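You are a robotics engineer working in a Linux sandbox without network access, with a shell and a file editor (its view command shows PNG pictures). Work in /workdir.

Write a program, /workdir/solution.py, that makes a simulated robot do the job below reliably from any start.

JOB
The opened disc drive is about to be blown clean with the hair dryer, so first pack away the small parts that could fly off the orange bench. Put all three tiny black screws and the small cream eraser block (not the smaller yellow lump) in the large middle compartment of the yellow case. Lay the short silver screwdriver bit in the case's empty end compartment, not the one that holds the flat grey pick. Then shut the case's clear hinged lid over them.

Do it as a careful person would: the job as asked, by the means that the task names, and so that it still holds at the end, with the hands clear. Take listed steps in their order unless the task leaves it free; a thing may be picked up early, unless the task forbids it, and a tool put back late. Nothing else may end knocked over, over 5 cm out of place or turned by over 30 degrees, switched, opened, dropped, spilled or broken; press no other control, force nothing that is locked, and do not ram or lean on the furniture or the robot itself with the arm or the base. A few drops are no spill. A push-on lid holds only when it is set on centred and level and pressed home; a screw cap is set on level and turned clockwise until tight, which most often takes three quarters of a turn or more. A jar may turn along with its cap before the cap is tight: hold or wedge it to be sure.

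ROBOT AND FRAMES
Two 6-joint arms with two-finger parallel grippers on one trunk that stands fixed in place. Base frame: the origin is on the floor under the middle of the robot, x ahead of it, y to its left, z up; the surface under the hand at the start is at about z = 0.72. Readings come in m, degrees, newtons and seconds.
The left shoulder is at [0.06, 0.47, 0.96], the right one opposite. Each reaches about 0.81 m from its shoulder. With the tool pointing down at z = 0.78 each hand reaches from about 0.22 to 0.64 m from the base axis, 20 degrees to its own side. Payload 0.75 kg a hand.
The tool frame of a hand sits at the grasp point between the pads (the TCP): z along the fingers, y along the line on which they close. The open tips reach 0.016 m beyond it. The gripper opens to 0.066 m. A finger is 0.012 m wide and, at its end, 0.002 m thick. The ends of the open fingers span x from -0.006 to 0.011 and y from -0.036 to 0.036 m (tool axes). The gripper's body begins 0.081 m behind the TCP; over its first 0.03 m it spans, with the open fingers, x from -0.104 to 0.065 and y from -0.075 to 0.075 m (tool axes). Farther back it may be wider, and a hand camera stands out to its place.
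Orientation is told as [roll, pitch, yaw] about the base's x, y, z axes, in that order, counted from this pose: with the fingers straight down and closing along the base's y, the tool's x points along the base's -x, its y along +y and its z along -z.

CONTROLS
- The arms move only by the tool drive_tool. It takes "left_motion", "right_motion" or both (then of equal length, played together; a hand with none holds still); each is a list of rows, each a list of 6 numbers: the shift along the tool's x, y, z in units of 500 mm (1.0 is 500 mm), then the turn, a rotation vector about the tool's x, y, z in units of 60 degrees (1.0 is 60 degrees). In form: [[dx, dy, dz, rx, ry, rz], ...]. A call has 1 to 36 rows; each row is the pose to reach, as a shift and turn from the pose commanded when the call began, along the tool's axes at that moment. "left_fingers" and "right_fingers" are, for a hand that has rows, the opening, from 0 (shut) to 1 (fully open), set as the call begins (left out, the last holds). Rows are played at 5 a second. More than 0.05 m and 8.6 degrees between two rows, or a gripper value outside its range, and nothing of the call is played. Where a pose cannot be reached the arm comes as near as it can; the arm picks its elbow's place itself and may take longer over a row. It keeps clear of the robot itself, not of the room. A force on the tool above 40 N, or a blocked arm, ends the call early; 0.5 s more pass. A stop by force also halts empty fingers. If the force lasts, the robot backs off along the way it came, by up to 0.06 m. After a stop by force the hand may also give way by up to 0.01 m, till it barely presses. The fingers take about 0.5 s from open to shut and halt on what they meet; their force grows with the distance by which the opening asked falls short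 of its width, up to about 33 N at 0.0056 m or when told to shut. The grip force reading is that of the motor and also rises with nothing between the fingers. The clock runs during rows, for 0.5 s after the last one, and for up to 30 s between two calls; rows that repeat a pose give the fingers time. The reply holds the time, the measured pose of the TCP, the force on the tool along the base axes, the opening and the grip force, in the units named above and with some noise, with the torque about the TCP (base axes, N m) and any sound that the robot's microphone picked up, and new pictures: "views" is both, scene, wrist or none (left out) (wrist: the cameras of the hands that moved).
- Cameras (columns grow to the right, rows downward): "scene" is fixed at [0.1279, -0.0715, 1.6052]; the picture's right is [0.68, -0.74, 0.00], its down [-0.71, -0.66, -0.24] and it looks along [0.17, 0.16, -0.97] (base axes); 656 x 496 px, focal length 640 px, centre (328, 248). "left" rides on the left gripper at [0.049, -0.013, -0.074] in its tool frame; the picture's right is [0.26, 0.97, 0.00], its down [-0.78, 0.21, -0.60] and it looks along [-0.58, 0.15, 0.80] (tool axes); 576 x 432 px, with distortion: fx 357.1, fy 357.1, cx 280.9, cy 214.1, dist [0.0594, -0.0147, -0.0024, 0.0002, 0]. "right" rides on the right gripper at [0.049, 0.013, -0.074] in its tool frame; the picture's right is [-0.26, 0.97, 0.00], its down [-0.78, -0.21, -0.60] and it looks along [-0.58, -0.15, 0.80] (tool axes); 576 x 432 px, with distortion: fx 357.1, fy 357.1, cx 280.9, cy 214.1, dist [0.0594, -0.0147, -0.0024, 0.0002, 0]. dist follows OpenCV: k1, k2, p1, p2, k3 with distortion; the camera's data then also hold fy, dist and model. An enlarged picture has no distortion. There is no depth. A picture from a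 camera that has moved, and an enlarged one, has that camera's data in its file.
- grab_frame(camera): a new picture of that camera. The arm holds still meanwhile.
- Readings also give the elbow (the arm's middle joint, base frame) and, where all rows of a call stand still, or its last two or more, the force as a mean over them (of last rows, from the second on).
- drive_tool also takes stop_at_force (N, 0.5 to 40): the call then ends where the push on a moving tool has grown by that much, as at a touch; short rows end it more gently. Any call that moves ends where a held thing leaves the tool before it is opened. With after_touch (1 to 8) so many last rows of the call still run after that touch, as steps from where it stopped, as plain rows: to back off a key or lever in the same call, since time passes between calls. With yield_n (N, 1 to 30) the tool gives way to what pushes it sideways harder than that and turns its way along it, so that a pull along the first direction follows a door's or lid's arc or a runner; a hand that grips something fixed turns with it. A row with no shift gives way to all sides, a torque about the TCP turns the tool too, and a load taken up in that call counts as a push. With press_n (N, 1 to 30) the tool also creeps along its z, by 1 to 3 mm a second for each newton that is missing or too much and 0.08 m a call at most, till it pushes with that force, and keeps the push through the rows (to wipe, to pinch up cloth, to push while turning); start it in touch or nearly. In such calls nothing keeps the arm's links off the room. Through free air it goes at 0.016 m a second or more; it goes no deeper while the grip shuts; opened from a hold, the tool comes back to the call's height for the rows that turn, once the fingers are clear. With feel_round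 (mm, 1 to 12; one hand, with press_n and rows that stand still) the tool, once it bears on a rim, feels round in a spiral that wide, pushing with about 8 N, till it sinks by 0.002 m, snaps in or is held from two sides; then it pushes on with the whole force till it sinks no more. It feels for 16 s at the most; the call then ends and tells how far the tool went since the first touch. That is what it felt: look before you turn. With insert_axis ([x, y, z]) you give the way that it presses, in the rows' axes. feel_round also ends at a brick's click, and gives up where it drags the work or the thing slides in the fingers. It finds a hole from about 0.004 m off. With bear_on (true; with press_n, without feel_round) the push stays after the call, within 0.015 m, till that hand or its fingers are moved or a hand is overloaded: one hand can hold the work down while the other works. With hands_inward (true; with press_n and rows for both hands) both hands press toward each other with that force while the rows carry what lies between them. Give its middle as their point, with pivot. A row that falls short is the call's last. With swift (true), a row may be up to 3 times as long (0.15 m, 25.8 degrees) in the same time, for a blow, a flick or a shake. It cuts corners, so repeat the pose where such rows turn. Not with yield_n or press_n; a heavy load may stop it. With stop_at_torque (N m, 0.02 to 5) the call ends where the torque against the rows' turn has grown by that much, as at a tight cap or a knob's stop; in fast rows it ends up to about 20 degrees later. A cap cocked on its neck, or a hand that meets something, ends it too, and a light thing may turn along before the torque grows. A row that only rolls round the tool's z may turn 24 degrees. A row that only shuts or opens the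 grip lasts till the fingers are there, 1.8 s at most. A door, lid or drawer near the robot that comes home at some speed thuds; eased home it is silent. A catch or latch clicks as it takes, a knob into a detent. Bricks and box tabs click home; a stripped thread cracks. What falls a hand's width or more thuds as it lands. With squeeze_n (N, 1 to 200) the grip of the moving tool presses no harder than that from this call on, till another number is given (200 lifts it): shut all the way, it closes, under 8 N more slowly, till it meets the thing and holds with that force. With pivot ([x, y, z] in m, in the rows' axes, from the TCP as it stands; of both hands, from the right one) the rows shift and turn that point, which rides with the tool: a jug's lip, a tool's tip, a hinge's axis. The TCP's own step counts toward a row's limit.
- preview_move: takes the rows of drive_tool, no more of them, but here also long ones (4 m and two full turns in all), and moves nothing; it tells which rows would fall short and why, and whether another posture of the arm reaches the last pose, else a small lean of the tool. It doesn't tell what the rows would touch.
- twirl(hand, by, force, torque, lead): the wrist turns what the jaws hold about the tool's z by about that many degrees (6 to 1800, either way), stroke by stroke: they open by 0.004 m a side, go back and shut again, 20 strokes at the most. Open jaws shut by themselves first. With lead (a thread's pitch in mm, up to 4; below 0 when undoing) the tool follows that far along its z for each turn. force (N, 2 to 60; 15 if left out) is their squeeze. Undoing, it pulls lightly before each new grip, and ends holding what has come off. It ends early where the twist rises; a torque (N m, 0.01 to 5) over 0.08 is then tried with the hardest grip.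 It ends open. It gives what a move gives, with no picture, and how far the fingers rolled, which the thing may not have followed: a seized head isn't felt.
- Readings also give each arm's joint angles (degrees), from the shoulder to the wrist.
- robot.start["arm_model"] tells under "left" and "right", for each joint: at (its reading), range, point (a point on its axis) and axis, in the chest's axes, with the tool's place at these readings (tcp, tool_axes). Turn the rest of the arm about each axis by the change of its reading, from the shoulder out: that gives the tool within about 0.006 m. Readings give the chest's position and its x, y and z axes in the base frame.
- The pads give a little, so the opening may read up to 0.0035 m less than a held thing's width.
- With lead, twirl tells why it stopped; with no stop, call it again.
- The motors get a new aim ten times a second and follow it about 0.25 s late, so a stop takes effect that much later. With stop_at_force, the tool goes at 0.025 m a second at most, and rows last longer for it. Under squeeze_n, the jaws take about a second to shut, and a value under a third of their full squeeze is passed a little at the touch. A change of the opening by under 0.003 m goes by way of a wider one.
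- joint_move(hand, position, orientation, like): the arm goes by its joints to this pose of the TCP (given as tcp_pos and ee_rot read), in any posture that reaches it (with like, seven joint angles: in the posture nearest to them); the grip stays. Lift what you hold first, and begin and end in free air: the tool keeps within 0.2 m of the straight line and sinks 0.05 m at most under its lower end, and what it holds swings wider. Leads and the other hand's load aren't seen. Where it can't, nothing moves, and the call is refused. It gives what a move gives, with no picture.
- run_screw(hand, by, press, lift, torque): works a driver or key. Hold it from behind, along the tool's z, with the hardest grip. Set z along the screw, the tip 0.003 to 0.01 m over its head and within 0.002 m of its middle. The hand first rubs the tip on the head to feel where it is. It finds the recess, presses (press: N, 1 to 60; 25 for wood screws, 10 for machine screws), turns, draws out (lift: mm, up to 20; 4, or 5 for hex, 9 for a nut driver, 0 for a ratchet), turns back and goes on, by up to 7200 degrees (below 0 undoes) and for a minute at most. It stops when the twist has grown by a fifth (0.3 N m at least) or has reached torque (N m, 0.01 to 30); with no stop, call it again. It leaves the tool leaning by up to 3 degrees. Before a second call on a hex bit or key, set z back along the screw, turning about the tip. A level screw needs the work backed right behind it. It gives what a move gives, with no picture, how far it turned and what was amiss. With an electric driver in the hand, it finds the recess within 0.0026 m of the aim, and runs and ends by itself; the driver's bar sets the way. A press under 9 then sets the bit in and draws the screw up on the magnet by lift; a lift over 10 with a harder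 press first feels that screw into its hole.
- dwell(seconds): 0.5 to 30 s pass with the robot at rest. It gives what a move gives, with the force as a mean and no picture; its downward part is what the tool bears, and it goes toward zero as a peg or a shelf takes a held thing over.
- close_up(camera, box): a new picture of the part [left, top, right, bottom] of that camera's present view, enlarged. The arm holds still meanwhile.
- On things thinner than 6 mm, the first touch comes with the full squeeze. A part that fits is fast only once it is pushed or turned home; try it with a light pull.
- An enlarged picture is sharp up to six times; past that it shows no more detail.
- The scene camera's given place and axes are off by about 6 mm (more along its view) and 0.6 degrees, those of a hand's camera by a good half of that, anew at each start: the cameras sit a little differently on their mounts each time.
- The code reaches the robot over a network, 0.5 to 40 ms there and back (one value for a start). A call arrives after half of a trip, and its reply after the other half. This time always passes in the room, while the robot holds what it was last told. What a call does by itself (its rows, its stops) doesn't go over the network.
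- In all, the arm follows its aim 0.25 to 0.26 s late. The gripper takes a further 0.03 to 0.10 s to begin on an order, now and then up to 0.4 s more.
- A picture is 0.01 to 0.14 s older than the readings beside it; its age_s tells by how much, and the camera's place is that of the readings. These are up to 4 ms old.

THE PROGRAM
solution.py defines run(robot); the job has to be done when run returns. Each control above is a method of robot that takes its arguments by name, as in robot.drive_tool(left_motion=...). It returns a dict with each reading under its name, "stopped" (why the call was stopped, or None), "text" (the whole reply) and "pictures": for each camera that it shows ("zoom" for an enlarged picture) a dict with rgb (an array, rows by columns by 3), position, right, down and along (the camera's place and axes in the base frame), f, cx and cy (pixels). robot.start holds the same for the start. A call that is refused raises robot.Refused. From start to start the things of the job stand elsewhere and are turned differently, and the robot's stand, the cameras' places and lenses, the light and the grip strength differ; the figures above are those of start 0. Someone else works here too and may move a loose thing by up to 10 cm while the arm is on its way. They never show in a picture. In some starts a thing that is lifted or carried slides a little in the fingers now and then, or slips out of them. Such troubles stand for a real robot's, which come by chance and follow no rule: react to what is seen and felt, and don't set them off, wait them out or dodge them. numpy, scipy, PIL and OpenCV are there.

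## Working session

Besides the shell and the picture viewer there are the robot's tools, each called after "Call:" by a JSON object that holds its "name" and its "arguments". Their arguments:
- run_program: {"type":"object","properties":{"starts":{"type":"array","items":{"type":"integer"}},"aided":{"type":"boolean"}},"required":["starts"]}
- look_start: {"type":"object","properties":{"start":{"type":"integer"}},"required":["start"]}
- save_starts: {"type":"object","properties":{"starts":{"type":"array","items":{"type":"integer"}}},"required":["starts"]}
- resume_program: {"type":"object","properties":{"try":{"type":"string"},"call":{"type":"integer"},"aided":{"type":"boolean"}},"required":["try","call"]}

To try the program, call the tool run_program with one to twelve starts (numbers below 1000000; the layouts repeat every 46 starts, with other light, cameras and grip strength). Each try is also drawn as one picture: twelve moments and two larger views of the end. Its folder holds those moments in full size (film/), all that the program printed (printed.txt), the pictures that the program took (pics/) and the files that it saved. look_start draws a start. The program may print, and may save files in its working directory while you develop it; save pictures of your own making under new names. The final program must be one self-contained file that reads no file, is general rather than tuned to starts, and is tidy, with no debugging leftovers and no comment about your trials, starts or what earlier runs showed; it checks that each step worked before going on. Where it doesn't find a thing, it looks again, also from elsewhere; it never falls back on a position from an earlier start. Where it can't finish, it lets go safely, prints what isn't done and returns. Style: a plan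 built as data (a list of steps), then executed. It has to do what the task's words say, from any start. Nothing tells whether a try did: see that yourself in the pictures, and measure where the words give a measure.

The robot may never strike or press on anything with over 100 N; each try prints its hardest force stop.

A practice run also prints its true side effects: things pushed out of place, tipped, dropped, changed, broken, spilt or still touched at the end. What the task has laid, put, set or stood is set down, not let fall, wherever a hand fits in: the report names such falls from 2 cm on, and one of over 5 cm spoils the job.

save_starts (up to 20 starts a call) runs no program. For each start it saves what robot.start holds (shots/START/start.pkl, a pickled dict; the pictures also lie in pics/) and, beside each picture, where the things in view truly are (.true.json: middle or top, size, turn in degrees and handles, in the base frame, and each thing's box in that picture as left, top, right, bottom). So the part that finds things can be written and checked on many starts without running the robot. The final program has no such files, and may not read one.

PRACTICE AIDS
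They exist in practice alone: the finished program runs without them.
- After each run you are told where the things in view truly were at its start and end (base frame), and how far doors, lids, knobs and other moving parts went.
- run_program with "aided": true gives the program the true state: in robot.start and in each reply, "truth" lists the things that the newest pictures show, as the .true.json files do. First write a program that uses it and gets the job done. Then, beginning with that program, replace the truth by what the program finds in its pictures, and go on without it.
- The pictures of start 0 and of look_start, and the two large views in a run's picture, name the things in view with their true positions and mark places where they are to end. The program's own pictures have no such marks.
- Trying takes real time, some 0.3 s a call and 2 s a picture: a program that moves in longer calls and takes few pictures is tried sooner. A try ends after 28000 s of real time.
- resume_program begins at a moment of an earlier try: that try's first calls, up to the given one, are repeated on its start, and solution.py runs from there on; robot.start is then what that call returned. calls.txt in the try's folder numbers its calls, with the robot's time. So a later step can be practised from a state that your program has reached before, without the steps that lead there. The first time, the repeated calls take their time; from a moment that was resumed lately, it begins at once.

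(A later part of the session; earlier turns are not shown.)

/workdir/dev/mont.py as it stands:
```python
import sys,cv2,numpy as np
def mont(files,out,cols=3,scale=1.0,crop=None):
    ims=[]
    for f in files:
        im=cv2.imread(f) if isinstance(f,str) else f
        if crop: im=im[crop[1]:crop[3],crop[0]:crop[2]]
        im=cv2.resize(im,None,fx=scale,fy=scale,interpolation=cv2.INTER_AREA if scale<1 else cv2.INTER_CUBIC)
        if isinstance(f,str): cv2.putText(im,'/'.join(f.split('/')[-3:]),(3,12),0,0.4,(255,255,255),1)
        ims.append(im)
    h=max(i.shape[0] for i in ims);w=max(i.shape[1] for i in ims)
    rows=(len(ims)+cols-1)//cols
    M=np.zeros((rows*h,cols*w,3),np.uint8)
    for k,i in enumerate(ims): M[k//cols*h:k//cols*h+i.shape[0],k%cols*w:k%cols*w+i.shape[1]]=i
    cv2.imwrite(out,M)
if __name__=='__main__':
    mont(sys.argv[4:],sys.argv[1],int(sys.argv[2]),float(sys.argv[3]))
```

View /workdir/view/a.png

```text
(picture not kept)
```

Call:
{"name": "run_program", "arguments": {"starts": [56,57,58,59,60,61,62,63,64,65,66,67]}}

```text
start 56: the program ran to its end; ended at 496 s after 345 calls; force stops 0; side effects: none; picture: runs/023_start56/film.png
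truly, at the start (base frame, m): screw case middle well top [0.375, -0.072, 0.723], turned -90.0 degrees; laptop screw middle [0.443, -0.294, 0.723], turned 119.0 degrees; eraser middle [0.33, 0.101, 0.723], turned 90.0 degrees; driver bit middle [0.376, 0.114, 0.723], turned 50.0 degrees; screw case near well top [0.333, -0.072, 0.723], turned -90.0 degrees; clear case lid middle [0.38, -0.126, 0.774], turned to 110.0 degrees (shut 0.0, open 180.0); hair dryer cord middle [0.493, -0.253, 0.726]; screw case middle [0.38, -0.07, 0.729], turned -90.0 degrees; prying pick middle [0.424, -0.055, 0.724], turned -90.0 degrees; flat screwdriver middle [0.665, -0.221, 0.729], turned 11.0 degrees; mains tester middle [0.622, -0.211, 0.727], turned 5.0 degrees; rosin lump middle [0.592, -0.443, 0.744], turned -90.0 degrees; solder coil middle [0.621, -0.467, 0.746], turned -90.0 degrees; silver laptop lid middle [0.627, -0.461, 0.738], turned to -0.0 degrees (shut 0.0, open 130.0); tweezer arm middle [0.636, -0.464, 0.745], turned to -0.0 degrees (shut 0.0, open 3.0); test lead middle [0.507, 0.325, 0.73]
truly, at the end (base frame, m): screw case middle well top [0.375, -0.072, 0.723], turned -90.0 degrees; eraser middle [0.264, 0.063, 0.723], turned 94.0 degrees; driver bit middle [0.376, 0.114, 0.723], turned 50.0 degrees; screw case near well top [0.333, -0.072, 0.723], turned -90.0 degrees; clear case lid middle [0.38, -0.126, 0.774], turned to 110.1 degrees (shut 0.0, open 180.0); network plug middle [0.503, 0.356, 0.724], turned -137.0 degrees; test lead middle [0.507, 0.325, 0.73]; hair dryer cord middle [0.493, -0.253, 0.726]; red meter plug middle [0.551, 0.316, 0.758], turned -102.0 degrees; white network cable middle [0.548, 0.482, 0.736]; white usb lead middle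 [0.551, 0.479, 0.734]; range dial middle [0.587, 0.352, 0.756], turned to -0.0 degrees (shut 0.0, open 330.0); rosin lump middle [0.592, -0.443, 0.744], turned -90.0 degrees; charger cable middle [0.551, 0.529, 0.726]; test lead middle [0.607, 0.364, 0.748]; zero knob middle [0.604, 0.308, 0.755], turned to -0.0 degrees (shut -90.0, open 90.0)
truly, parts that move: clear case lid turns from 0 (shut) to 180 (open) degrees: 110 at the start, 110 to 110.1 on the way, 110.1 at the end; silver laptop lid turns from 0 (shut) to 130 (open) degrees: -0 at the start, -0 to -0 on the way, -0 at the end; tweezer arm turns from 0 (shut) to 3 (open) degrees: -0 at the start, -0 to -0 on the way, -0 at the end; zero knob turns from -90 (shut) to 90 (open) degrees: -0 at the start, -0 to -0 on the way, -0 at the end; range dial turns from 0 (shut) to 330 (open) degrees: -0 at the start, -0 to -0 on the way, -0 at the end; near memory clip turns from 0 (shut) to 4 (open) degrees: 0 at the start, 0 to 0 on the way, 0 at the end; black laptop lid turns from 0 (shut) to 125 (open) degrees: -0 at the start, -0 to -0 on the way, -0 at the end; far memory clip turns from 0 (shut) to 4 (open) degrees: 0 at the start, 0 to 0 on the way, 0 at the end
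Could not put the second screw in the middle compartment at this attempt: the fingers do not get down beside the screw.
Could not put the second screw in the middle compartment at this attempt: the fingers do not get down beside the screw.
Could not put the second screw in the middle compartment at this attempt: the screw is not properly in the fingers.
Could not put the eraser in the middle compartment at this attempt: the eraser is not where it was seen.
Could not put the eraser in the middle compartment at this attempt: the fingers do not get down beside the eraser.
Could not put the eraser in the middle compartment at this attempt: the fingers do not get down beside the eraser.
Could not put the eraser in the middle compartment at this attempt: the fingers do not get down beside the eraser.
Could not put the eraser in the middle compartment at this attempt: the fingers do not get down beside the eraser.
Could not put the eraser in the middle compartment at this attempt: the fingers do not get down beside the eraser.
Not done: put the eraser in the middle compartment; lay the bit in the empty end compartment; check that no part is left out; shut the lid; take the hands clear.

start 57: the program ran to its end; ended at 390 s after 249 calls; force stops 0; side effects: none; picture: runs/023_start57/film.png
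truly, at the start (base frame, m): screw case middle well top [0.475, -0.072, 0.723], turned -90.0 degrees; eraser middle [0.43, 0.124, 0.723], turned 30.0 degrees; driver bit middle [0.45, 0.079, 0.723], turned 126.0 degrees; screw case near well top [0.433, -0.072, 0.723], turned -90.0 degrees; clear case lid middle [0.48, -0.126, 0.774], turned to 110.0 degrees (shut 0.0, open 180.0); screw case middle [0.48, -0.07, 0.729], turned -90.0 degrees; prying pick middle [0.524, -0.055, 0.724], turned -90.0 degrees; hair dryer cord middle [0.593, -0.253, 0.726]; mains tester middle [0.722, -0.211, 0.727], turned 5.0 degrees; flat screwdriver middle [0.765, -0.221, 0.729], turned 11.0 degrees; near memory clip middle [0.717, -0.038, 0.748], turned to 0.0 degrees (shut 0.0, open 4.0); test lead middle [0.607, 0.325, 0.73]; red meter plug middle [0.651, 0.316, 0.758], turned -102.0 degrees; network plug middle [0.603, 0.356, 0.724], turned -137.0 degrees
truly, at the end (base frame, m): screw case middle well top [0.472, -0.072, 0.723], turned -90.0 degrees; eraser middle [0.466, -0.094, 0.726], turned 174.0 degrees; driver bit middle [0.426, -0.064, 0.726], turned 83.0 degrees; screw case near well top [0.43, -0.072, 0.723], turned -90.0 degrees; clear case lid middle [0.477, -0.071, 0.739], turned to -0.0 degrees (shut 0.0, open 180.0); floor fan vanes middle [0.283, -0.664, 0.99], turned to 0.0 degrees (shut 0.0, open 180.0); network plug middle [0.603, 0.356, 0.724], turned -137.0 degrees; test lead middle [0.607, 0.325, 0.73]; hair dryer cord middle [0.593, -0.253, 0.726]; red meter plug middle [0.651, 0.316, 0.758], turned -102.0 degrees; phone plug middle [0.62, 0.517, 0.726], turned 98.0 degrees; black meter plug middle [0.668, 0.396, 0.758], turned -102.0 degrees
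truly, parts that move: clear case lid turns from 0 (shut) to 180 (open) degrees: 110 at the start, -0 to 110.1 on the way, -0 at the end; near memory clip turns from 0 (shut) to 4 (open) degrees: 0 at the start, 0 to 0 on the way, 0 at the end; black laptop lid turns from 0 (shut) to 125 (open) degrees: -0 at the start, -0 to -0 on the way, -0 at the end; far memory clip turns from 0 (shut) to 4 (open) degrees: 0 at the start, 0 to 0 on the way, 0 at the end; laser sled slides from 0 (shut) to 16 (open) mm: 0 at the start, 0 to 0 on the way, 0 at the end; drive spindle turns from 0 (shut) to 360 (open) degrees: -0 at the start, -0 to -0 on the way, -0 at the end; silver laptop lid turns from 0 (shut) to 130 (open) degrees: -0 at the start, -0 to -0 on the way, -0 at the end; tweezer arm turns from 0 (shut) to 3 (open) degrees: -0 at the start, -0 to -0 on the way, -0 at the end
Could not put the first screw in the middle compartment at this attempt: the screw is not properly in the fingers.
Could not put the eraser in the middle compartment at this attempt: the eraser is not where it was seen.
The screws, the eraser and the bit are packed and the lid is shut.

start 58: the program ran to its end; ended at 329 s after 220 calls; force stops 0; side effects: none; picture: runs/023_start58/film.png
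truly, at the start (base frame, m): laptop screw middle [0.525, 0.147, 0.723], turned 147.0 degrees; screw case middle well top [0.475, -0.072, 0.723], turned -90.0 degrees; laptop screw middle [0.428, -0.165, 0.723], turned -5.0 degrees; eraser middle [0.508, 0.038, 0.723], turned 65.0 degrees; driver bit middle [0.426, -0.01, 0.723], turned 175.0 degrees; screw case near well top [0.433, -0.072, 0.723], turned -90.0 degrees; clear case lid middle [0.48, -0.126, 0.774], turned to 110.0 degrees (shut 0.0, open 180.0); screw case middle [0.48, -0.07, 0.729], turned -90.0 degrees; prying pick middle [0.524, -0.055, 0.724], turned -90.0 degrees; hair dryer cord middle [0.593, -0.253, 0.726]; test lead middle [0.607, 0.325, 0.73]; red meter plug middle [0.651, 0.316, 0.758], turned -102.0 degrees; network plug middle [0.603, 0.356, 0.724], turned -137.0 degrees; zero knob middle [0.704, 0.308, 0.755], turned to -0.0 degrees (shut -90.0, open 90.0); mains tester middle [0.722, -0.211, 0.727], turned 5.0 degrees; near memory clip middle [0.717, -0.038, 0.748], turned to 0.0 degrees (shut 0.0, open 4.0)
truly, at the end (base frame, m): laptop screw middle [0.488, -0.053, 0.726], turned 104.0 degrees; screw case middle well top [0.473, -0.071, 0.723], turned -90.0 degrees; eraser middle [0.459, -0.089, 0.726], turned -1.0 degrees; driver bit middle [0.432, -0.072, 0.726], turned 89.0 degrees; screw case near well top [0.431, -0.072, 0.723], turned -90.0 degrees; clear case lid middle [0.478, -0.071, 0.739], turned to -0.0 degrees (shut 0.0, open 180.0); floor fan vanes middle [0.283, -0.664, 0.99], turned to 0.0 degrees (shut 0.0, open 180.0); network plug middle [0.603, 0.356, 0.724], turned -137.0 degrees; test lead middle [0.607, 0.325, 0.73]; hair dryer cord middle [0.593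, -0.253, 0.726]; red meter plug middle [0.651, 0.316, 0.758], turned -102.0 degrees; phone plug middle [0.62, 0.517, 0.726], turned 98.0 degrees
truly, parts that move: clear case lid turns from 0 (shut) to 180 (open) degrees: 110 at the start, -0 to 110.1 on the way, -0 at the end; zero knob turns from -90 (shut) to 90 (open) degrees: -0 at the start, -0 to -0 on the way, -0 at the end; near memory clip turns from 0 (shut) to 4 (open) degrees: 0 at the start, 0 to 0 on the way, 0 at the end; black laptop lid turns from 0 (shut) to 125 (open) degrees: -0 at the start, -0 to -0 on the way, -0 at the end; far memory clip turns from 0 (shut) to 4 (open) degrees: 0 at the start, 0 to 0 on the way, 0 at the end; laser sled slides from 0 (shut) to 16 (open) mm: 0 at the start, 0 to 0 on the way, 0 at the end; range dial turns from 0 (shut) to 330 (open) degrees: -0 at the start, -0 to -0 on the way, -0 at the end; floor fan vanes turns from 0 (shut) to 180 (open) degrees: 0 at the start, 0 to 0 on the way, 0 at the end
The screws, the eraser and the bit are packed and the lid is shut.

start 59: the program ran to its end; ended at 339 s after 226 calls; force stops 0; side effects: none; picture: runs/023_start59/film.png
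truly, at the start (base frame, m): screw case middle well top [0.375, -0.072, 0.723], turned -90.0 degrees; eraser middle [0.383, 0.098, 0.723], turned -121.0 degrees; driver bit middle [0.432, 0.044, 0.723], turned 120.0 degrees; screw case near well top [0.333, -0.072, 0.723], turned -90.0 degrees; clear case lid middle [0.38, -0.126, 0.774], turned to 110.0 degrees (shut 0.0, open 180.0); screw case middle [0.38, -0.07, 0.729], turned -90.0 degrees; prying pick middle [0.424, -0.055, 0.724], turned -90.0 degrees; test lead middle [0.507, 0.325, 0.73]; zero knob middle [0.604, 0.308, 0.755], turned to -0.0 degrees (shut -90.0, open 90.0); network plug middle [0.503, 0.356, 0.724], turned -137.0 degrees; hair dryer cord middle [0.493, -0.253, 0.726]; near memory clip middle [0.617, -0.038, 0.748], turned to 0.0 degrees (shut 0.0, open 4.0); laser sled middle [0.685, 0.085, 0.76], slid to 0.0 (shut 0.0, open 0.016); range dial middle [0.587, 0.352, 0.756], turned to -0.0 degrees (shut 0.0, open 330.0); memory module middle [0.651, -0.03, 0.746], turned -85.0 degrees; opened laptop middle [0.646, -0.019, 0.74], turned -85.0 degrees
truly, at the end (base frame, m): screw case middle well top [0.372, -0.071, 0.723], turned -90.0 degrees; eraser middle [0.366, -0.089, 0.726], turned 1.0 degrees; driver bit middle [0.332, -0.067, 0.726], turned 90.0 degrees; screw case near well top [0.331, -0.071, 0.723], turned -90.0 degrees; clear case lid middle [0.377, -0.07, 0.739], turned to -0.0 degrees (shut 0.0, open 180.0); network plug middle [0.503, 0.356, 0.724], turned -137.0 degrees; test lead middle [0.507, 0.325, 0.73]; hair dryer cord middle [0.493, -0.253, 0.726]; red meter plug middle [0.551, 0.316, 0.758], turned -102.0 degrees; black meter plug middle [0.568, 0.396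, 0.758], turned -102.0 degrees; phone plug middle [0.52, 0.517, 0.726], turned 98.0 degrees; white network cable middle [0.548, 0.482, 0.736]; white usb lead middle [0.551, 0.479, 0.734]; range dial middle [0.587, 0.352, 0.756], turned to -0.0 degrees (shut 0.0, open 330.0); usb plug middle [0.561, 0.492, 0.731], turned 88.0 degrees; rosin lump middle [0.592, -0.443, 0.744], turned -90.0 degrees
truly, parts that move: clear case lid turns from 0 (shut) to 180 (open) degrees: 110 at the start, -0 to 110.3 on the way, -0 at the end; zero knob turns from -90 (shut) to 90 (open) degrees: -0 at the start, -0 to -0 on the way, -0 at the end; near memory clip turns from 0 (shut) to 4 (open) degrees: 0 at the start, 0 to 0 on the way, 0 at the end; laser sled slides from 0 (shut) to 16 (open) mm: 0 at the start, 0 to 0 on the way, 0 at the end; range dial turns from 0 (shut) to 330 (open) degrees: -0 at the start, -0 to -0 on the way, -0 at the end; black laptop lid turns from 0 (shut) to 125 (open) degrees: -0 at the start, -0 to -0 on the way, -0 at the end; far memory clip turns from 0 (shut) to 4 (open) degrees: 0 at the start, 0 to 0 on the way, 0 at the end; drive spindle turns from 0 (shut) to 360 (open) degrees: -0 at the start, -0 to -0 on the way, -0 at the end
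The screws, the eraser and the bit are packed and the lid is shut.

start 60: the program ran to its end; ended at 378 s after 250 calls; force stops 0; side effects: none; picture: runs/023_start60/film.png
truly, at the start (base frame, m): laptop screw middle [0.421, 0.079, 0.723], turned 126.0 degrees; screw case middle well top [0.457, 0.003, 0.723], turned -45.0 degrees; eraser middle [0.333, 0.132, 0.723], turned 83.0 degrees; driver bit middle [0.251, 0.081, 0.723], turned -98.0 degrees; screw case near well top [0.428, -0.027, 0.723], turned -45.0 degrees; clear case lid middle [0.499, -0.032, 0.774], turned to 110.0 degrees (shut 0.0, open 180.0); prying pick middle [0.48, 0.049, 0.724], turned -45.0 degrees; test lead middle [0.27, 0.377, 0.73]; screw case middle [0.46, 0.007, 0.729], turned -45.0 degrees; laser sled middle [0.565, 0.333, 0.76], slid to 0.0 (shut 0.0, open 0.016); zero knob middle [0.351, 0.433, 0.755], turned to -0.0 degrees (shut -90.0, open 90.0); near memory clip middle [0.604, 0.198, 0.748], turned to 0.0 degrees (shut 0.0, open 4.0); drive spindle middle [0.602, 0.324, 0.76], turned to -0.0 degrees (shut 0.0, open 360.0); memory module middle [0.623, 0.227, 0.746], turned -40.0 degrees; disc tray middle [0.592, 0.339, 0.756], slid to 0.0 (shut 0.0, open 0.095); disc drive middle [0.603, 0.323, 0.758], turned -56.0 degrees
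truly, at the end (base frame, m): laptop screw middle [0.445, 0.023, 0.725], turned 51.0 degrees; screw case middle well top [0.455, 0.002, 0.723], turned -45.0 degrees; eraser middle [0.46, -0.016, 0.726], turned 45.0 degrees; driver bit middle [0.43, -0.025, 0.726], turned -45.0 degrees; screw case near well top [0.426, -0.028, 0.723], turned -45.0 degrees; clear case lid middle [0.458, 0.006, 0.739], turned to -0.0 degrees (shut 0.0, open 180.0); zero knob middle [0.351, 0.433, 0.755], turned to -0.0 degrees (shut -90.0, open 90.0); test lead middle [0.313, 0.475, 0.748]; test lead middle [0.27, 0.377, 0.73]; multimeter middle [0.339, 0.471, 0.737], turned -57.0 degrees; laser sled middle [0.565, 0.333, 0.76], slid to 0.0 (shut 0.0, open 0.016); disc tray middle [0.592, 0.339, 0.756], slid to 0.0 (shut 0.0, open 0.095); audio cable middle [0.491, 0.622, 0.726]; hair dryer middle [0.496, 0.565, 0.754], turned -25.0 degrees; drive spindle middle [0.602, 0.324, 0.76], turned to -0.0 degrees (shut 0.0, open 360.0); rubber foot middle [0.57, 0.52, 0.727], turned -10.0 degrees
truly, parts that move: clear case lid turns from 0 (shut) to 180 (open) degrees: 110 at the start, -0 to 110.2 on the way, -0 at the end; laser sled slides from 0 (shut) to 16 (open) mm: 0 at the start, 0 to 0 on the way, 0 at the end; zero knob turns from -90 (shut) to 90 (open) degrees: -0 at the start, -0 to -0 on the way, -0 at the end; near memory clip turns from 0 (shut) to 4 (open) degrees: 0 at the start, 0 to 0 on the way, 0 at the end; drive spindle turns from 0 (shut) to 360 (open) degrees: -0 at the start, -0 to -0 on the way, -0 at the end; disc tray slides from 0 (shut) to 95 (open) mm: 0 at the start, 0 to 0 on the way, 0 at the end; black laptop lid turns from 0 (shut) to 125 (open)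 degrees: -0 at the start, -0 to -0 on the way, -0 at the end; far memory clip turns from 0 (shut) to 4 (open) degrees: 0 at the start, 0 to 0 on the way, 0 at the end
Could not put the second screw in the middle compartment at this attempt: the screw is not properly in the fingers.
The screws, the eraser and the bit are packed and the lid is shut.

start 61: the program ran to its end; ended at 380 s after 258 calls; force stops 0; side effects: none; picture: runs/023_start61/film.png
truly, at the start (base frame, m): screw case middle well top [0.492, 0.038, 0.723], turned -45.0 degrees; eraser middle [0.385, 0.2, 0.723], turned 3.0 degrees; driver bit middle [0.448, 0.156, 0.723], turned -48.0 degrees; screw case near well top [0.463, 0.008, 0.723], turned -45.0 degrees; clear case lid middle [0.535, 0.003, 0.774], turned to 110.0 degrees (shut 0.0, open 180.0); red meter plug middle [0.343, 0.436, 0.758], turned -57.0 degrees; laser sled middle [0.601, 0.368, 0.76], slid to 0.0 (shut 0.0, open 0.016); zero knob middle [0.386, 0.468, 0.755], turned to -0.0 degrees (shut -90.0, open 90.0); screw case middle [0.495, 0.042, 0.729], turned -45.0 degrees; drive spindle middle [0.638, 0.36, 0.76], turned to -0.0 degrees (shut 0.0, open 360.0); disc tray middle [0.628, 0.374, 0.756], slid to 0.0 (shut 0.0, open 0.095); near memory clip middle [0.64, 0.233, 0.748], turned to 0.0 degrees (shut 0.0, open 4.0); test lead middle [0.306, 0.412, 0.73]; disc drive middle [0.639, 0.358, 0.758], turned -56.0 degrees; range dial middle [0.343, 0.488, 0.756], turned to -0.0 degrees (shut 0.0, open 330.0); memory module middle [0.659, 0.262, 0.746], turned -40.0 degrees
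truly, at the end (base frame, m): screw case middle well top [0.491, 0.035, 0.723], turned -44.0 degrees; eraser middle [0.498, 0.022, 0.726], turned 43.0 degrees; driver bit middle [0.46, 0.009, 0.726], turned -45.0 degrees; screw case near well top [0.462, 0.005, 0.723], turned -44.0 degrees; clear case lid middle [0.494, 0.039, 0.739], turned to -0.0 degrees (shut 0.0, open 180.0); red meter plug middle [0.343, 0.436, 0.758], turned -57.0 degrees; range dial middle [0.343, 0.488, 0.756], turned to -0.0 degrees (shut 0.0, open 330.0); test lead middle [0.306, 0.412, 0.73]; zero knob middle [0.386, 0.468, 0.755], turned to -0.0 degrees (shut -90.0, open 90.0); network plug middle [0.28, 0.43, 0.724], turned -92.0 degrees; test lead middle [0.349, 0.51, 0.748]; multimeter middle [0.375, 0.506, 0.737], turned -57.0 degrees; white network cable middle [0.223, 0.552, 0.736]; white usb lead middle [0.227, 0.551, 0.734]; usb plug middle [0.226, 0.568, 0.731], turned 133.0 degrees; test probe middle [0.349, 0.592, 0.733], turned 39.0 degrees
truly, parts that move: clear case lid turns from 0 (shut) to 180 (open) degrees: 110 at the start, -0 to 110.3 on the way, -0 at the end; laser sled slides from 0 (shut) to 16 (open) mm: 0 at the start, 0 to 0 on the way, 0 at the end; zero knob turns from -90 (shut) to 90 (open) degrees: -0 at the start, -0 to -0 on the way, -0 at the end; drive spindle turns from 0 (shut) to 360 (open) degrees: -0 at the start, -0 to -0 on the way, -0 at the end; disc tray slides from 0 (shut) to 95 (open) mm: 0 at the start, 0 to 0 on the way, 0 at the end; near memory clip turns from 0 (shut) to 4 (open) degrees: 0 at the start, 0 to 0 on the way, 0 at the end; range dial turns from 0 (shut) to 330 (open) degrees: -0 at the start, -0 to -0 on the way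, -0 at the end; black laptop lid turns from 0 (shut) to 125 (open) degrees: -0 at the start, -0 to -0 on the way, -0 at the end
Could not check that no part is left out at this attempt: the screw is not where it was seen.
The screws, the eraser and the bit are packed and the lid is shut.

start 62: the program ran to its end; ended at 412 s after 255 calls; force stops 0; side effects: none; picture: runs/023_start62/film.png
truly, at the start (base frame, m): screw case middle well top [0.492, -0.033, 0.723], turned -45.0 degrees; laptop screw middle [0.429, 0.122, 0.723], turned 10.0 degrees; laptop screw middle [0.441, -0.098, 0.723], turned -122.0 degrees; eraser middle [0.363, 0.14, 0.723], turned -157.0 degrees; driver bit middle [0.293, 0.023, 0.723], turned 74.0 degrees; screw case near well top [0.463, -0.062, 0.723], turned -45.0 degrees; clear case lid middle [0.535, -0.068, 0.774], turned to 110.0 degrees (shut 0.0, open 180.0); red meter plug middle [0.343, 0.366, 0.758], turned -57.0 degrees; test lead middle [0.306, 0.341, 0.73]; screw case middle [0.495, -0.028, 0.729], turned -45.0 degrees; zero knob middle [0.386, 0.398, 0.755], turned to -0.0 degrees (shut -90.0, open 90.0); range dial middle [0.343, 0.417, 0.756], turned to -0.0 degrees (shut 0.0, open 330.0); network plug middle [0.28, 0.36, 0.724], turned -92.0 degrees; prying pick middle [0.515, 0.013, 0.724], turned -45.0 degrees; black meter plug middle [0.298, 0.435, 0.758], turned -57.0 degrees; laser sled middle [0.601, 0.297, 0.76], slid to 0.0 (shut 0.0, open 0.016)
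truly, at the end (base frame, m): screw case middle well top [0.489, -0.036, 0.723], turned -45.0 degrees; laptop screw middle [0.49, -0.013, 0.726], turned -47.0 degrees; eraser middle [0.498, -0.056, 0.726], turned -135.0 degrees; driver bit middle [0.462, -0.066, 0.726], turned 135.0 degrees; screw case near well top [0.46, -0.065, 0.723], turned -45.0 degrees; clear case lid middle [0.492, -0.032, 0.739], turned to -0.0 degrees (shut 0.0, open 180.0); black meter plug middle [0.298, 0.435, 0.758], turned -57.0 degrees; red meter plug middle [0.343, 0.366, 0.758], turned -57.0 degrees; range dial middle [0.343, 0.417, 0.756], turned to -0.0 degrees (shut 0.0, open 330.0); test lead middle [0.349, 0.439, 0.748]; zero knob middle [0.386, 0.398, 0.755], turned to -0.0 degrees (shut -90.0, open 90.0); network plug middle [0.28, 0.36, 0.724], turned -92.0 degrees; test lead middle [0.306, 0.341, 0.73]; white network cable middle [0.223, 0.481, 0.736]; white usb lead middle [0.227, 0.481, 0.734]; multimeter middle [0.375, 0.435, 0.737], turned -57.0 degrees
truly, parts that move: clear case lid turns from 0 (shut) to 180 (open) degrees: 110 at the start, -0 to 110.2 on the way, -0 at the end; zero knob turns from -90 (shut) to 90 (open) degrees: -0 at the start, -0 to -0 on the way, -0 at the end; range dial turns from 0 (shut) to 330 (open) degrees: -0 at the start, -0 to -0 on the way, -0 at the end; laser sled slides from 0 (shut) to 16 (open) mm: 0 at the start, 0 to 0 on the way, 0 at the end; near memory clip turns from 0 (shut) to 4 (open) degrees: 0 at the start, 0 to 0 on the way, 0 at the end; black laptop lid turns from 0 (shut) to 125 (open) degrees: -0 at the start, -0 to -0 on the way, -0 at the end; far memory clip turns from 0 (shut) to 4 (open) degrees: 0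 at the start, 0 to 0 on the way, 0 at the end; drive spindle turns from 0 (shut) to 360 (open) degrees: -0 at the start, -0 to -0 on the way, -0 at the end
Could not put the third screw in the middle compartment at this attempt: the right arm stopped: stopped in row 3 (right hand): the held thing left the tool; the commanded pose is now the measured one.
The screws, the eraser and the bit are packed and the lid is shut.

start 63: the program ran to its end; ended at 402 s after 251 calls; force stops 0; side effects: none; picture: runs/023_start63/film.png
truly, at the start (base frame, m): screw case middle well top [0.492, -0.033, 0.723], turned -45.0 degrees; laptop screw middle [0.592, -0.168, 0.723], turned -23.0 degrees; eraser middle [0.422, 0.05, 0.723], turned -157.0 degrees; driver bit middle [0.366, -0.101, 0.723], turned -122.0 degrees; screw case near well top [0.463, -0.062, 0.723], turned -45.0 degrees; clear case lid middle [0.535, -0.068, 0.774], turned to 110.0 degrees (shut 0.0, open 180.0); prying pick middle [0.515, 0.013, 0.724], turned -45.0 degrees; screw case middle [0.495, -0.028, 0.729], turned -45.0 degrees; near memory clip middle [0.64, 0.162, 0.748], turned to 0.0 degrees (shut 0.0, open 4.0); test lead middle [0.306, 0.341, 0.73]; laser sled middle [0.601, 0.297, 0.76], slid to 0.0 (shut 0.0, open 0.016); memory module middle [0.659, 0.192, 0.746], turned -40.0 degrees; opened laptop middle [0.647, 0.196, 0.74], turned -40.0 degrees; black laptop lid middle [0.646, 0.195, 0.723], turned to -0.0 degrees (shut 0.0, open 125.0); drive spindle middle [0.638, 0.289, 0.76], turned to -0.0 degrees (shut 0.0, open 360.0); disc drive middle [0.639, 0.287, 0.758], turned -56.0 degrees
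truly, at the end (base frame, m): screw case middle well top [0.49, -0.033, 0.723], turned -45.0 degrees; laptop screw middle [0.516, -0.031, 0.726], turned 73.0 degrees; eraser middle [0.493, -0.055, 0.726], turned -136.0 degrees; driver bit middle [0.463, -0.063, 0.726], turned -45.0 degrees; screw case near well top [0.461, -0.062, 0.723], turned -45.0 degrees; clear case lid middle [0.493, -0.029, 0.739], turned to -0.0 degrees (shut 0.0, open 180.0); range dial middle [0.343, 0.417, 0.756], turned to -0.0 degrees (shut 0.0, open 330.0); test lead middle [0.349, 0.439, 0.748]; zero knob middle [0.386, 0.398, 0.755], turned to -0.0 degrees (shut -90.0, open 90.0); test lead middle [0.306, 0.341, 0.73]; network plug middle [0.28, 0.36, 0.724], turned -92.0 degrees; multimeter middle [0.375, 0.435, 0.737], turned -57.0 degrees; white network cable middle [0.223, 0.481, 0.736]; white usb lead middle [0.227, 0.481, 0.734]; phone plug middle [0.317, 0.494, 0.723], turned -40.0 degrees; test probe middle [0.349, 0.522, 0.733], turned 39.0 degrees
truly, parts that move: clear case lid turns from 0 (shut) to 180 (open) degrees: 110 at the start, -0 to 111.3 on the way, -0 at the end; near memory clip turns from 0 (shut) to 4 (open) degrees: 0 at the start, 0 to 0 on the way, 0 at the end; laser sled slides from 0 (shut) to 16 (open) mm: 0 at the start, 0 to 0 on the way, 0 at the end; black laptop lid turns from 0 (shut) to 125 (open) degrees: -0 at the start, -0 to -0 on the way, -0 at the end; drive spindle turns from 0 (shut) to 360 (open) degrees: -0 at the start, -0 to -0 on the way, -0 at the end; range dial turns from 0 (shut) to 330 (open) degrees: -0 at the start, -0 to -0 on the way, -0 at the end; zero knob turns from -90 (shut) to 90 (open) degrees: -0 at the start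, -0 to -0 on the way, -0 at the end; far memory clip turns from 0 (shut) to 4 (open) degrees: 0 at the start, 0 to 0 on the way, 0 at the end
The screws, the eraser and the bit are packed and the lid is shut.

start 64: the program ran to its end; ended at 347 s after 214 calls; force stops 0; side effects: none; picture: runs/023_start64/film.png
truly, at the start (base frame, m): laptop screw middle [0.436, 0.168, 0.723], turned -3.0 degrees; screw case middle well top [0.375, -0.072, 0.723], turned -90.0 degrees; laptop screw middle [0.446, -0.194, 0.723], turned -179.0 degrees; eraser middle [0.343, 0.014, 0.723], turned -174.0 degrees; driver bit middle [0.407, 0.002, 0.723], turned 135.0 degrees; screw case near well top [0.333, -0.072, 0.723], turned -90.0 degrees; clear case lid middle [0.38, -0.126, 0.774], turned to 110.0 degrees (shut 0.0, open 180.0); prying pick middle [0.424, -0.055, 0.724], turned -90.0 degrees; screw case middle [0.38, -0.07, 0.729], turned -90.0 degrees; hair dryer cord middle [0.493, -0.253, 0.726]; test lead middle [0.507, 0.325, 0.73]; near memory clip middle [0.617, -0.038, 0.748], turned to 0.0 degrees (shut 0.0, open 4.0); laser sled middle [0.685, 0.085, 0.76], slid to 0.0 (shut 0.0, open 0.016); zero knob middle [0.604, 0.308, 0.755], turned to -0.0 degrees (shut -90.0, open 90.0); network plug middle [0.503, 0.356, 0.724], turned -137.0 degrees; mains tester middle [0.622, -0.211, 0.727], turned 5.0 degrees
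truly, at the end (base frame, m): laptop screw middle [0.379, -0.058, 0.726], turned 97.0 degrees; screw case middle well top [0.373, -0.073, 0.723], turned -88.0 degrees; eraser middle [0.365, -0.087, 0.726], turned 1.0 degrees; driver bit middle [0.332, -0.077, 0.726], turned -88.0 degrees; screw case near well top [0.331, -0.074, 0.723], turned -88.0 degrees; clear case lid middle [0.378, -0.072, 0.739], turned to -0.0 degrees (shut 0.0, open 180.0); network plug middle [0.503, 0.356, 0.724], turned -137.0 degrees; test lead middle [0.507, 0.325, 0.73]; hair dryer cord middle [0.493, -0.253, 0.726]; white network cable middle [0.548, 0.482, 0.736]; white usb lead middle [0.551, 0.479, 0.734]; rosin lump middle [0.592, -0.443, 0.744], turned -90.0 degrees; charger cable middle [0.551, 0.529, 0.726]; test lead middle [0.607, 0.364, 0.748]; zero knob middle [0.604, 0.308, 0.755], turned to -0.0 degrees (shut -90.0, open 90.0); solder coil middle [0.621, -0.467, 0.746], turned -90.0 degrees
truly, parts that move: clear case lid turns from 0 (shut) to 180 (open) degrees: 110 at the start, -0 to 110.1 on the way, -0 at the end; near memory clip turns from 0 (shut) to 4 (open) degrees: 0 at the start, 0 to 0 on the way, 0 at the end; laser sled slides from 0 (shut) to 16 (open) mm: 0 at the start, 0 to 0 on the way, 0 at the end; zero knob turns from -90 (shut) to 90 (open) degrees: -0 at the start, -0 to -0 on the way, -0 at the end; black laptop lid turns from 0 (shut) to 125 (open) degrees: -0 at the start, -0 to -0 on the way, -0 at the end; far memory clip turns from 0 (shut) to 4 (open) degrees: 0 at the start, 0 to 0 on the way, 0 at the end; drive spindle turns from 0 (shut) to 360 (open) degrees: -0 at the start, -0 to -0 on the way, -0 at the end
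The screws, the eraser and the bit are packed and the lid is shut.

start 65: the program ran to its end; ended at 332 s after 222 calls; force stops 0; side effects: none; picture: runs/023_start65/film.png
truly, at the start (base frame, m): laptop screw middle [0.448, 0.101, 0.723], turned -5.0 degrees; screw case middle well top [0.493, -0.033, 0.723], turned -45.0 degrees; laptop screw middle [0.661, -0.173, 0.723], turned 162.0 degrees; eraser middle [0.409, 0.031, 0.723], turned -126.0 degrees; driver bit middle [0.273, -0.045, 0.723], turned 160.0 degrees; screw case near well top [0.463, -0.062, 0.723], turned -45.0 degrees; clear case lid middle [0.535, -0.068, 0.774], turned to 110.0 degrees (shut 0.0, open 180.0); screw case middle [0.495, -0.028, 0.729], turned -45.0 degrees; prying pick middle [0.515, 0.013, 0.724], turned -45.0 degrees; test lead middle [0.305, 0.341, 0.73]; zero knob middle [0.386, 0.398, 0.755], turned to -0.0 degrees (shut -90.0, open 90.0); near memory clip middle [0.64, 0.162, 0.748], turned to 0.0 degrees (shut 0.0, open 4.0); laser sled middle [0.6, 0.298, 0.76], slid to 0.0 (shut 0.0, open 0.016); range dial middle [0.343, 0.417, 0.756], turned to -0.0 degrees (shut 0.0, open 330.0); memory module middle [0.659, 0.192, 0.746], turned -40.0 degrees; drive spindle middle [0.638, 0.289, 0.76], turned to -0.0 degrees (shut 0.0, open 360.0)
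truly, at the end (base frame, m): laptop screw middle [0.517, -0.037, 0.726], turned 18.0 degrees; screw case middle well top [0.491, -0.033, 0.723], turned -45.0 degrees; eraser middle [0.498, -0.052, 0.726], turned -135.0 degrees; driver bit middle [0.461, -0.062, 0.726], turned 137.0 degrees; screw case near well top [0.461, -0.063, 0.723], turned -45.0 degrees; clear case lid middle [0.494, -0.029, 0.739], turned to -0.0 degrees (shut 0.0, open 180.0); range dial middle [0.343, 0.417, 0.756], turned to -0.0 degrees (shut 0.0, open 330.0); test lead middle [0.349, 0.439, 0.748]; zero knob middle [0.386, 0.398, 0.755], turned to -0.0 degrees (shut -90.0, open 90.0); test lead middle [0.305, 0.341, 0.73]; network plug middle [0.28, 0.36, 0.724], turned -92.0 degrees; multimeter middle [0.375, 0.436, 0.737], turned -57.0 degrees; white network cable middle [0.223, 0.481, 0.736]; white usb lead middle [0.227, 0.481, 0.734]; phone plug middle [0.317, 0.494, 0.723], turned -40.0 degrees; test probe middle [0.349, 0.522, 0.733], turned 39.0 degrees
truly, parts that move: clear case lid turns from 0 (shut) to 180 (open) degrees: 110 at the start, -0 to 110.1 on the way, -0 at the end; zero knob turns from -90 (shut) to 90 (open) degrees: -0 at the start, -0 to -0 on the way, -0 at the end; near memory clip turns from 0 (shut) to 4 (open) degrees: 0 at the start, 0 to 0 on the way, 0 at the end; laser sled slides from 0 (shut) to 16 (open) mm: 0 at the start, 0 to 0 on the way, 0 at the end; range dial turns from 0 (shut) to 330 (open) degrees: -0 at the start, -0 to -0 on the way, -0 at the end; drive spindle turns from 0 (shut) to 360 (open) degrees: -0 at the start, -0 to -0 on the way, -0 at the end; black laptop lid turns from 0 (shut) to 125 (open) degrees: -0 at the start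, -0 to -0 on the way, -0 at the end; far memory clip turns from 0 (shut) to 4 (open) degrees: 0 at the start, 0 to 0 on the way, 0 at the end
The screws, the eraser and the bit are packed and the lid is shut.

start 66: the program ran to its end; ended at 364 s after 260 calls; force stops 0; side effects: none; picture: runs/023_start66/film.png
truly, at the start (base frame, m): screw case middle well top [0.457, 0.003, 0.723], turned -45.0 degrees; laptop screw middle [0.615, -0.121, 0.723], turned 80.0 degrees; eraser middle [0.39, 0.117, 0.723], turned 9.0 degrees; driver bit middle [0.301, 0.12, 0.723], turned -110.0 degrees; screw case near well top [0.428, -0.027, 0.723], turned -45.0 degrees; clear case lid middle [0.499, -0.032, 0.774], turned to 110.0 degrees (shut 0.0, open 180.0); laser sled middle [0.565, 0.333, 0.76], slid to 0.0 (shut 0.0, open 0.016); near memory clip middle [0.604, 0.198, 0.748], turned to 0.0 degrees (shut 0.0, open 4.0); drive spindle middle [0.602, 0.324, 0.76], turned to -0.0 degrees (shut 0.0, open 360.0); prying pick middle [0.48, 0.049, 0.724], turned -45.0 degrees; disc tray middle [0.592, 0.339, 0.756], slid to 0.0 (shut 0.0, open 0.095); zero knob middle [0.351, 0.433, 0.755], turned to -0.0 degrees (shut -90.0, open 90.0); disc drive middle [0.603, 0.323, 0.758], turned -56.0 degrees; memory module middle [0.623, 0.227, 0.746], turned -40.0 degrees; test lead middle [0.27, 0.377, 0.73]; opened laptop middle [0.612, 0.231, 0.74], turned -40.0 degrees
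truly, at the end (base frame, m): screw case middle well top [0.454, -0.001, 0.723], turned -45.0 degrees; eraser middle [0.46, -0.017, 0.726], turned 46.0 degrees; driver bit middle [0.425, -0.029, 0.726], turned -44.0 degrees; screw case near well top [0.425, -0.03, 0.723], turned -45.0 degrees; clear case lid middle [0.457, 0.003, 0.739], turned to -0.0 degrees (shut 0.0, open 180.0); range dial middle [0.307, 0.452, 0.756], turned to -0.0 degrees (shut 0.0, open 330.0); zero knob middle [0.351, 0.433, 0.755], turned to -0.0 degrees (shut -90.0, open 90.0); test lead middle [0.313, 0.475, 0.748]; test lead middle [0.27, 0.377, 0.73]; network plug middle [0.245, 0.395, 0.724], turned -92.0 degrees; multimeter middle [0.339, 0.471, 0.737], turned -57.0 degrees; white usb lead middle [0.192, 0.516, 0.734]; white network cable middle [0.187, 0.516, 0.736]; phone plug middle [0.282, 0.529, 0.723], turned -40.0 degrees; test probe middle [0.313, 0.557, 0.733], turned 39.0 degrees; phone plug middle [0.292, 0.548, 0.726], turned -153.0 degrees
truly, parts that move: clear case lid turns from 0 (shut) to 180 (open) degrees: 110 at the start, -0 to 110.1 on the way, -0 at the end; laser sled slides from 0 (shut) to 16 (open) mm: 0 at the start, 0 to 0 on the way, 0 at the end; near memory clip turns from 0 (shut) to 4 (open) degrees: 0 at the start, 0 to 0 on the way, 0 at the end; drive spindle turns from 0 (shut) to 360 (open) degrees: -0 at the start, -0 to -0 on the way, -0 at the end; disc tray slides from 0 (shut) to 95 (open) mm: 0 at the start, 0 to 0 on the way, 0 at the end; zero knob turns from -90 (shut) to 90 (open) degrees: -0 at the start, -0 to -0 on the way, -0 at the end; range dial turns from 0 (shut) to 330 (open) degrees: -0 at the start, -0 to -0 on the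 way, -0 at the end; black laptop lid turns from 0 (shut) to 125 (open) degrees: -0 at the start, -0 to -0 on the way, -0 at the end
Could not put the second screw in the middle compartment at this attempt: the screw is not properly in the fingers.
The screws, the eraser and the bit are packed and the lid is shut.

start 67: the program ran to its end; ended at 330 s after 221 calls; force stops 0; side effects: none; picture: runs/023_start67/film.png
truly, at the start (base frame, m): laptop screw middle [0.363, 0.139, 0.723], turned -160.0 degrees; screw case middle well top [0.457, 0.002, 0.723], turned -45.0 degrees; laptop screw middle [0.428, -0.209, 0.723], turned 29.0 degrees; eraser middle [0.305, 0.161, 0.723], turned -1.0 degrees; driver bit middle [0.284, -0.056, 0.723], turned 105.0 degrees; screw case near well top [0.428, -0.027, 0.723], turned -45.0 degrees; clear case lid middle [0.499, -0.033, 0.774], turned to 110.0 degrees (shut 0.0, open 180.0); prying pick middle [0.48, 0.048, 0.724], turned -45.0 degrees; screw case middle [0.46, 0.007, 0.729], turned -45.0 degrees; red meter plug middle [0.307, 0.401, 0.758], turned -57.0 degrees; test lead middle [0.27, 0.377, 0.73]; near memory clip middle [0.604, 0.198, 0.748], turned to 0.0 degrees (shut 0.0, open 4.0); zero knob middle [0.351, 0.433, 0.755], turned to -0.0 degrees (shut -90.0, open 90.0); network plug middle [0.245, 0.395, 0.724], turned -92.0 degrees; laser sled middle [0.565, 0.333, 0.76], slid to 0.0 (shut 0.0, open 0.016); range dial middle [0.307, 0.452, 0.756], turned to -0.0 degrees (shut 0.0, open 330.0)
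truly, at the end (base frame, m): laptop screw middle [0.484, 0.001, 0.726], turned -107.0 degrees; screw case middle well top [0.455, -0.001, 0.723], turned -46.0 degrees; eraser middle [0.462, -0.016, 0.726], turned 45.0 degrees; driver bit middle [0.426, -0.03, 0.726], turned 134.0 degrees; screw case near well top [0.425, -0.03, 0.723], turned -46.0 degrees; clear case lid middle [0.458, 0.003, 0.739], turned to -0.0 degrees (shut 0.0, open 180.0); red meter plug middle [0.307, 0.401, 0.758], turned -57.0 degrees; black meter plug middle [0.263, 0.47, 0.758], turned -57.0 degrees; range dial middle [0.307, 0.452, 0.756], turned to -0.0 degrees (shut 0.0, open 330.0); zero knob middle [0.351, 0.433, 0.755], turned to -0.0 degrees (shut -90.0, open 90.0); test lead middle [0.313, 0.475, 0.748]; test lead middle [0.27, 0.377, 0.73]; network plug middle [0.245, 0.395, 0.724], turned -92.0 degrees; multimeter middle [0.34, 0.471, 0.737], turned -57.0 degrees; white usb lead middle [0.192, 0.516, 0.734]; white network cable middle [0.187, 0.516, 0.736]
truly, parts that move: clear case lid turns from 0 (shut) to 180 (open) degrees: 110 at the start, -0 to 110.2 on the way, -0 at the end; near memory clip turns from 0 (shut) to 4 (open) degrees: 0 at the start, 0 to 0 on the way, 0 at the end; zero knob turns from -90 (shut) to 90 (open) degrees: -0 at the start, -0 to -0 on the way, -0 at the end; laser sled slides from 0 (shut) to 16 (open) mm: 0 at the start, 0 to 0 on the way, 0 at the end; range dial turns from 0 (shut) to 330 (open) degrees: -0 at the start, -0 to -0 on the way, -0 at the end; black laptop lid turns from 0 (shut) to 125 (open) degrees: -0 at the start, -0 to -0 on the way, -0 at the end; far memory clip turns from 0 (shut) to 4 (open) degrees: 0 at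 the start, 0 to 0 on the way, 0 at the end
The screws, the eraser and the bit are packed and the lid is shut.
```

```bash
cd /workdir && grep -v "!!\|survey\|glide\|case off" runs/023_start56/dev.txt | cut -c1-190; python dev/show.py 023_start56 5 .5 find_again
```

```text
25 cal left [-0.09  0.08  0.19  1.56 -2.15 -1.28] [-1.86  1.61  3.4 ] [ 0.28 -0.25 -0.17] [-11.82  -0.81   0.01] 6 [(62, 0.29), (62, 0.4), (62, 0.27), (62, 0.29), (62, 0.41), (60, 0.28)]
40 cal right [-0.04 -0.3   0.4  -0.48 -1.25  1.94] [-1.27 -4.64 -0.95] [0.05 0.03 0.07] [-6.19  1.99  0.03] 6 [(62, 0.31), (62, 0.31), (59, 0.46), (60, 0.32), (62, 0.47), (62, 0.19)]
43 grip screw [ 440.5 -292. ] right [195.   0.   0.] t 1.0
47   seen screw [-0.89 -1.83] 0.0 up 0.86
52   touch [-1.18 -0.34  0.95]
56   holds 0.0013 z 31
62   holds 0.0013 z 25
78 grip screw [304.53  36.38] right [ 0. -5.  0.] t 1.5
81   seen screw [2.23 2.01] 0.0 up 0.85
84   touch [1.23 1.27 4.71]
84 TROUBLE the fingers do not get down beside the screw
97 grip screw [304.69  36.29] right [315.  -5.   0.] t 1.2
100   seen screw [2.27 0.67] 0.0 up 0.88
104   touch [-0.24  0.31  4.64]
104 TROUBLE the fingers do not get down beside the screw
117 grip screw [304.75  36.25] right [60. -5.  0.] t 1.0
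121   seen screw [0.71 2.77] 0.0 up 0.87
125   touch [-0.21 -0.31  4.41]
133 TROUBLE the screw is not properly in the fingers
146 grip screw [313.75  41.75] right [210.  10.   0.] t 1.1
149   seen screw [0.65 0.3 ] 0.0 up 0.92
152   touch [1.68 0.85 4.27]
162   holds 0.0013 z 35
167   holds 0.0013 z 27
185   handlook left [377.4  -68.75] s(272,-34|0.23) b(346,-447|0.37) e(327,102|0.10) b(373,116|0.01) s?(-38,-30|1.29) s+(0,19|1.23)
187   handlook left [377.4  -68.75] s(272,-34|0.23) b(346,-447|0.37) e(327,102|0.10) b(373,116|0.01) s?(-38,-30|1.29) s+(0,19|1.23) s+(-9,-4|1.25) e+(-24,11|1.11)
187 grip screw [272. -34.] right [315.   0.   0.] t 1.2
192   seen screw [0.77 1.73] 0.0 up 0.87
197   touch [0.14 0.54 3.94]
201   holds 0.0013 z 31
206   holds 0.0013 z 26
224   handlook left [377.38 -68.73] e(327,102|0.10) b(373,116|0.01) s+(8,-19|1.21) s+(1,19|1.22)
226   handlook left [377.38 -68.73] e(327,102|0.10) b(373,116|0.01) s+(8,-19|1.21) s+(1,19|1.22) s+(-9,-4|1.25) e+(-24,12|1.05)
226 grip eraser [327.25 103.  ] right [180.  20.   5.] t 2.1
231 TROUBLE the eraser is not where it was seen
244 grip eraser [261.82  65.1 ] right [270.   5.   5.] t 2.0
248   seen eraser [1.33 0.58] 0.1  
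251   touch [-0.15 -0.39  5.08]
251 TROUBLE the fingers do not get down beside the eraser
264 grip eraser [261.82  65.08] right [  0. -10.   5.] t 2.1
267   seen eraser [-0.23  3.06] -0.2  
271   touch [ 0.28 -0.8   5.02]
271 TROUBLE the fingers do not get down beside the eraser
284 grip eraser [261.82  65.1 ] right [270.   5.   5.] t 2.0
287   seen eraser [1.1  0.65] -0.2  
290   touch [-0.32 -0.04  4.66]
290 TROUBLE the fingers do not get down beside the eraser
303 grip eraser [261.82  65.12] right [ 90. -10.  -5.] t 2.1
306   seen eraser [-2.6   1.97] 0.8  
312   touch [ 1.48 -0.06  5.07]
312 TROUBLE the fingers do not get down beside the eraser
325 grip eraser [261.81  65.13] right [180.  10. -10.] t 2.2
329   seen eraser [-1.83 -0.55] 0.3  
332   touch [ 0.49 -0.25  4.97]
332 TROUBLE the fingers do not get down beside the eraser
12
```

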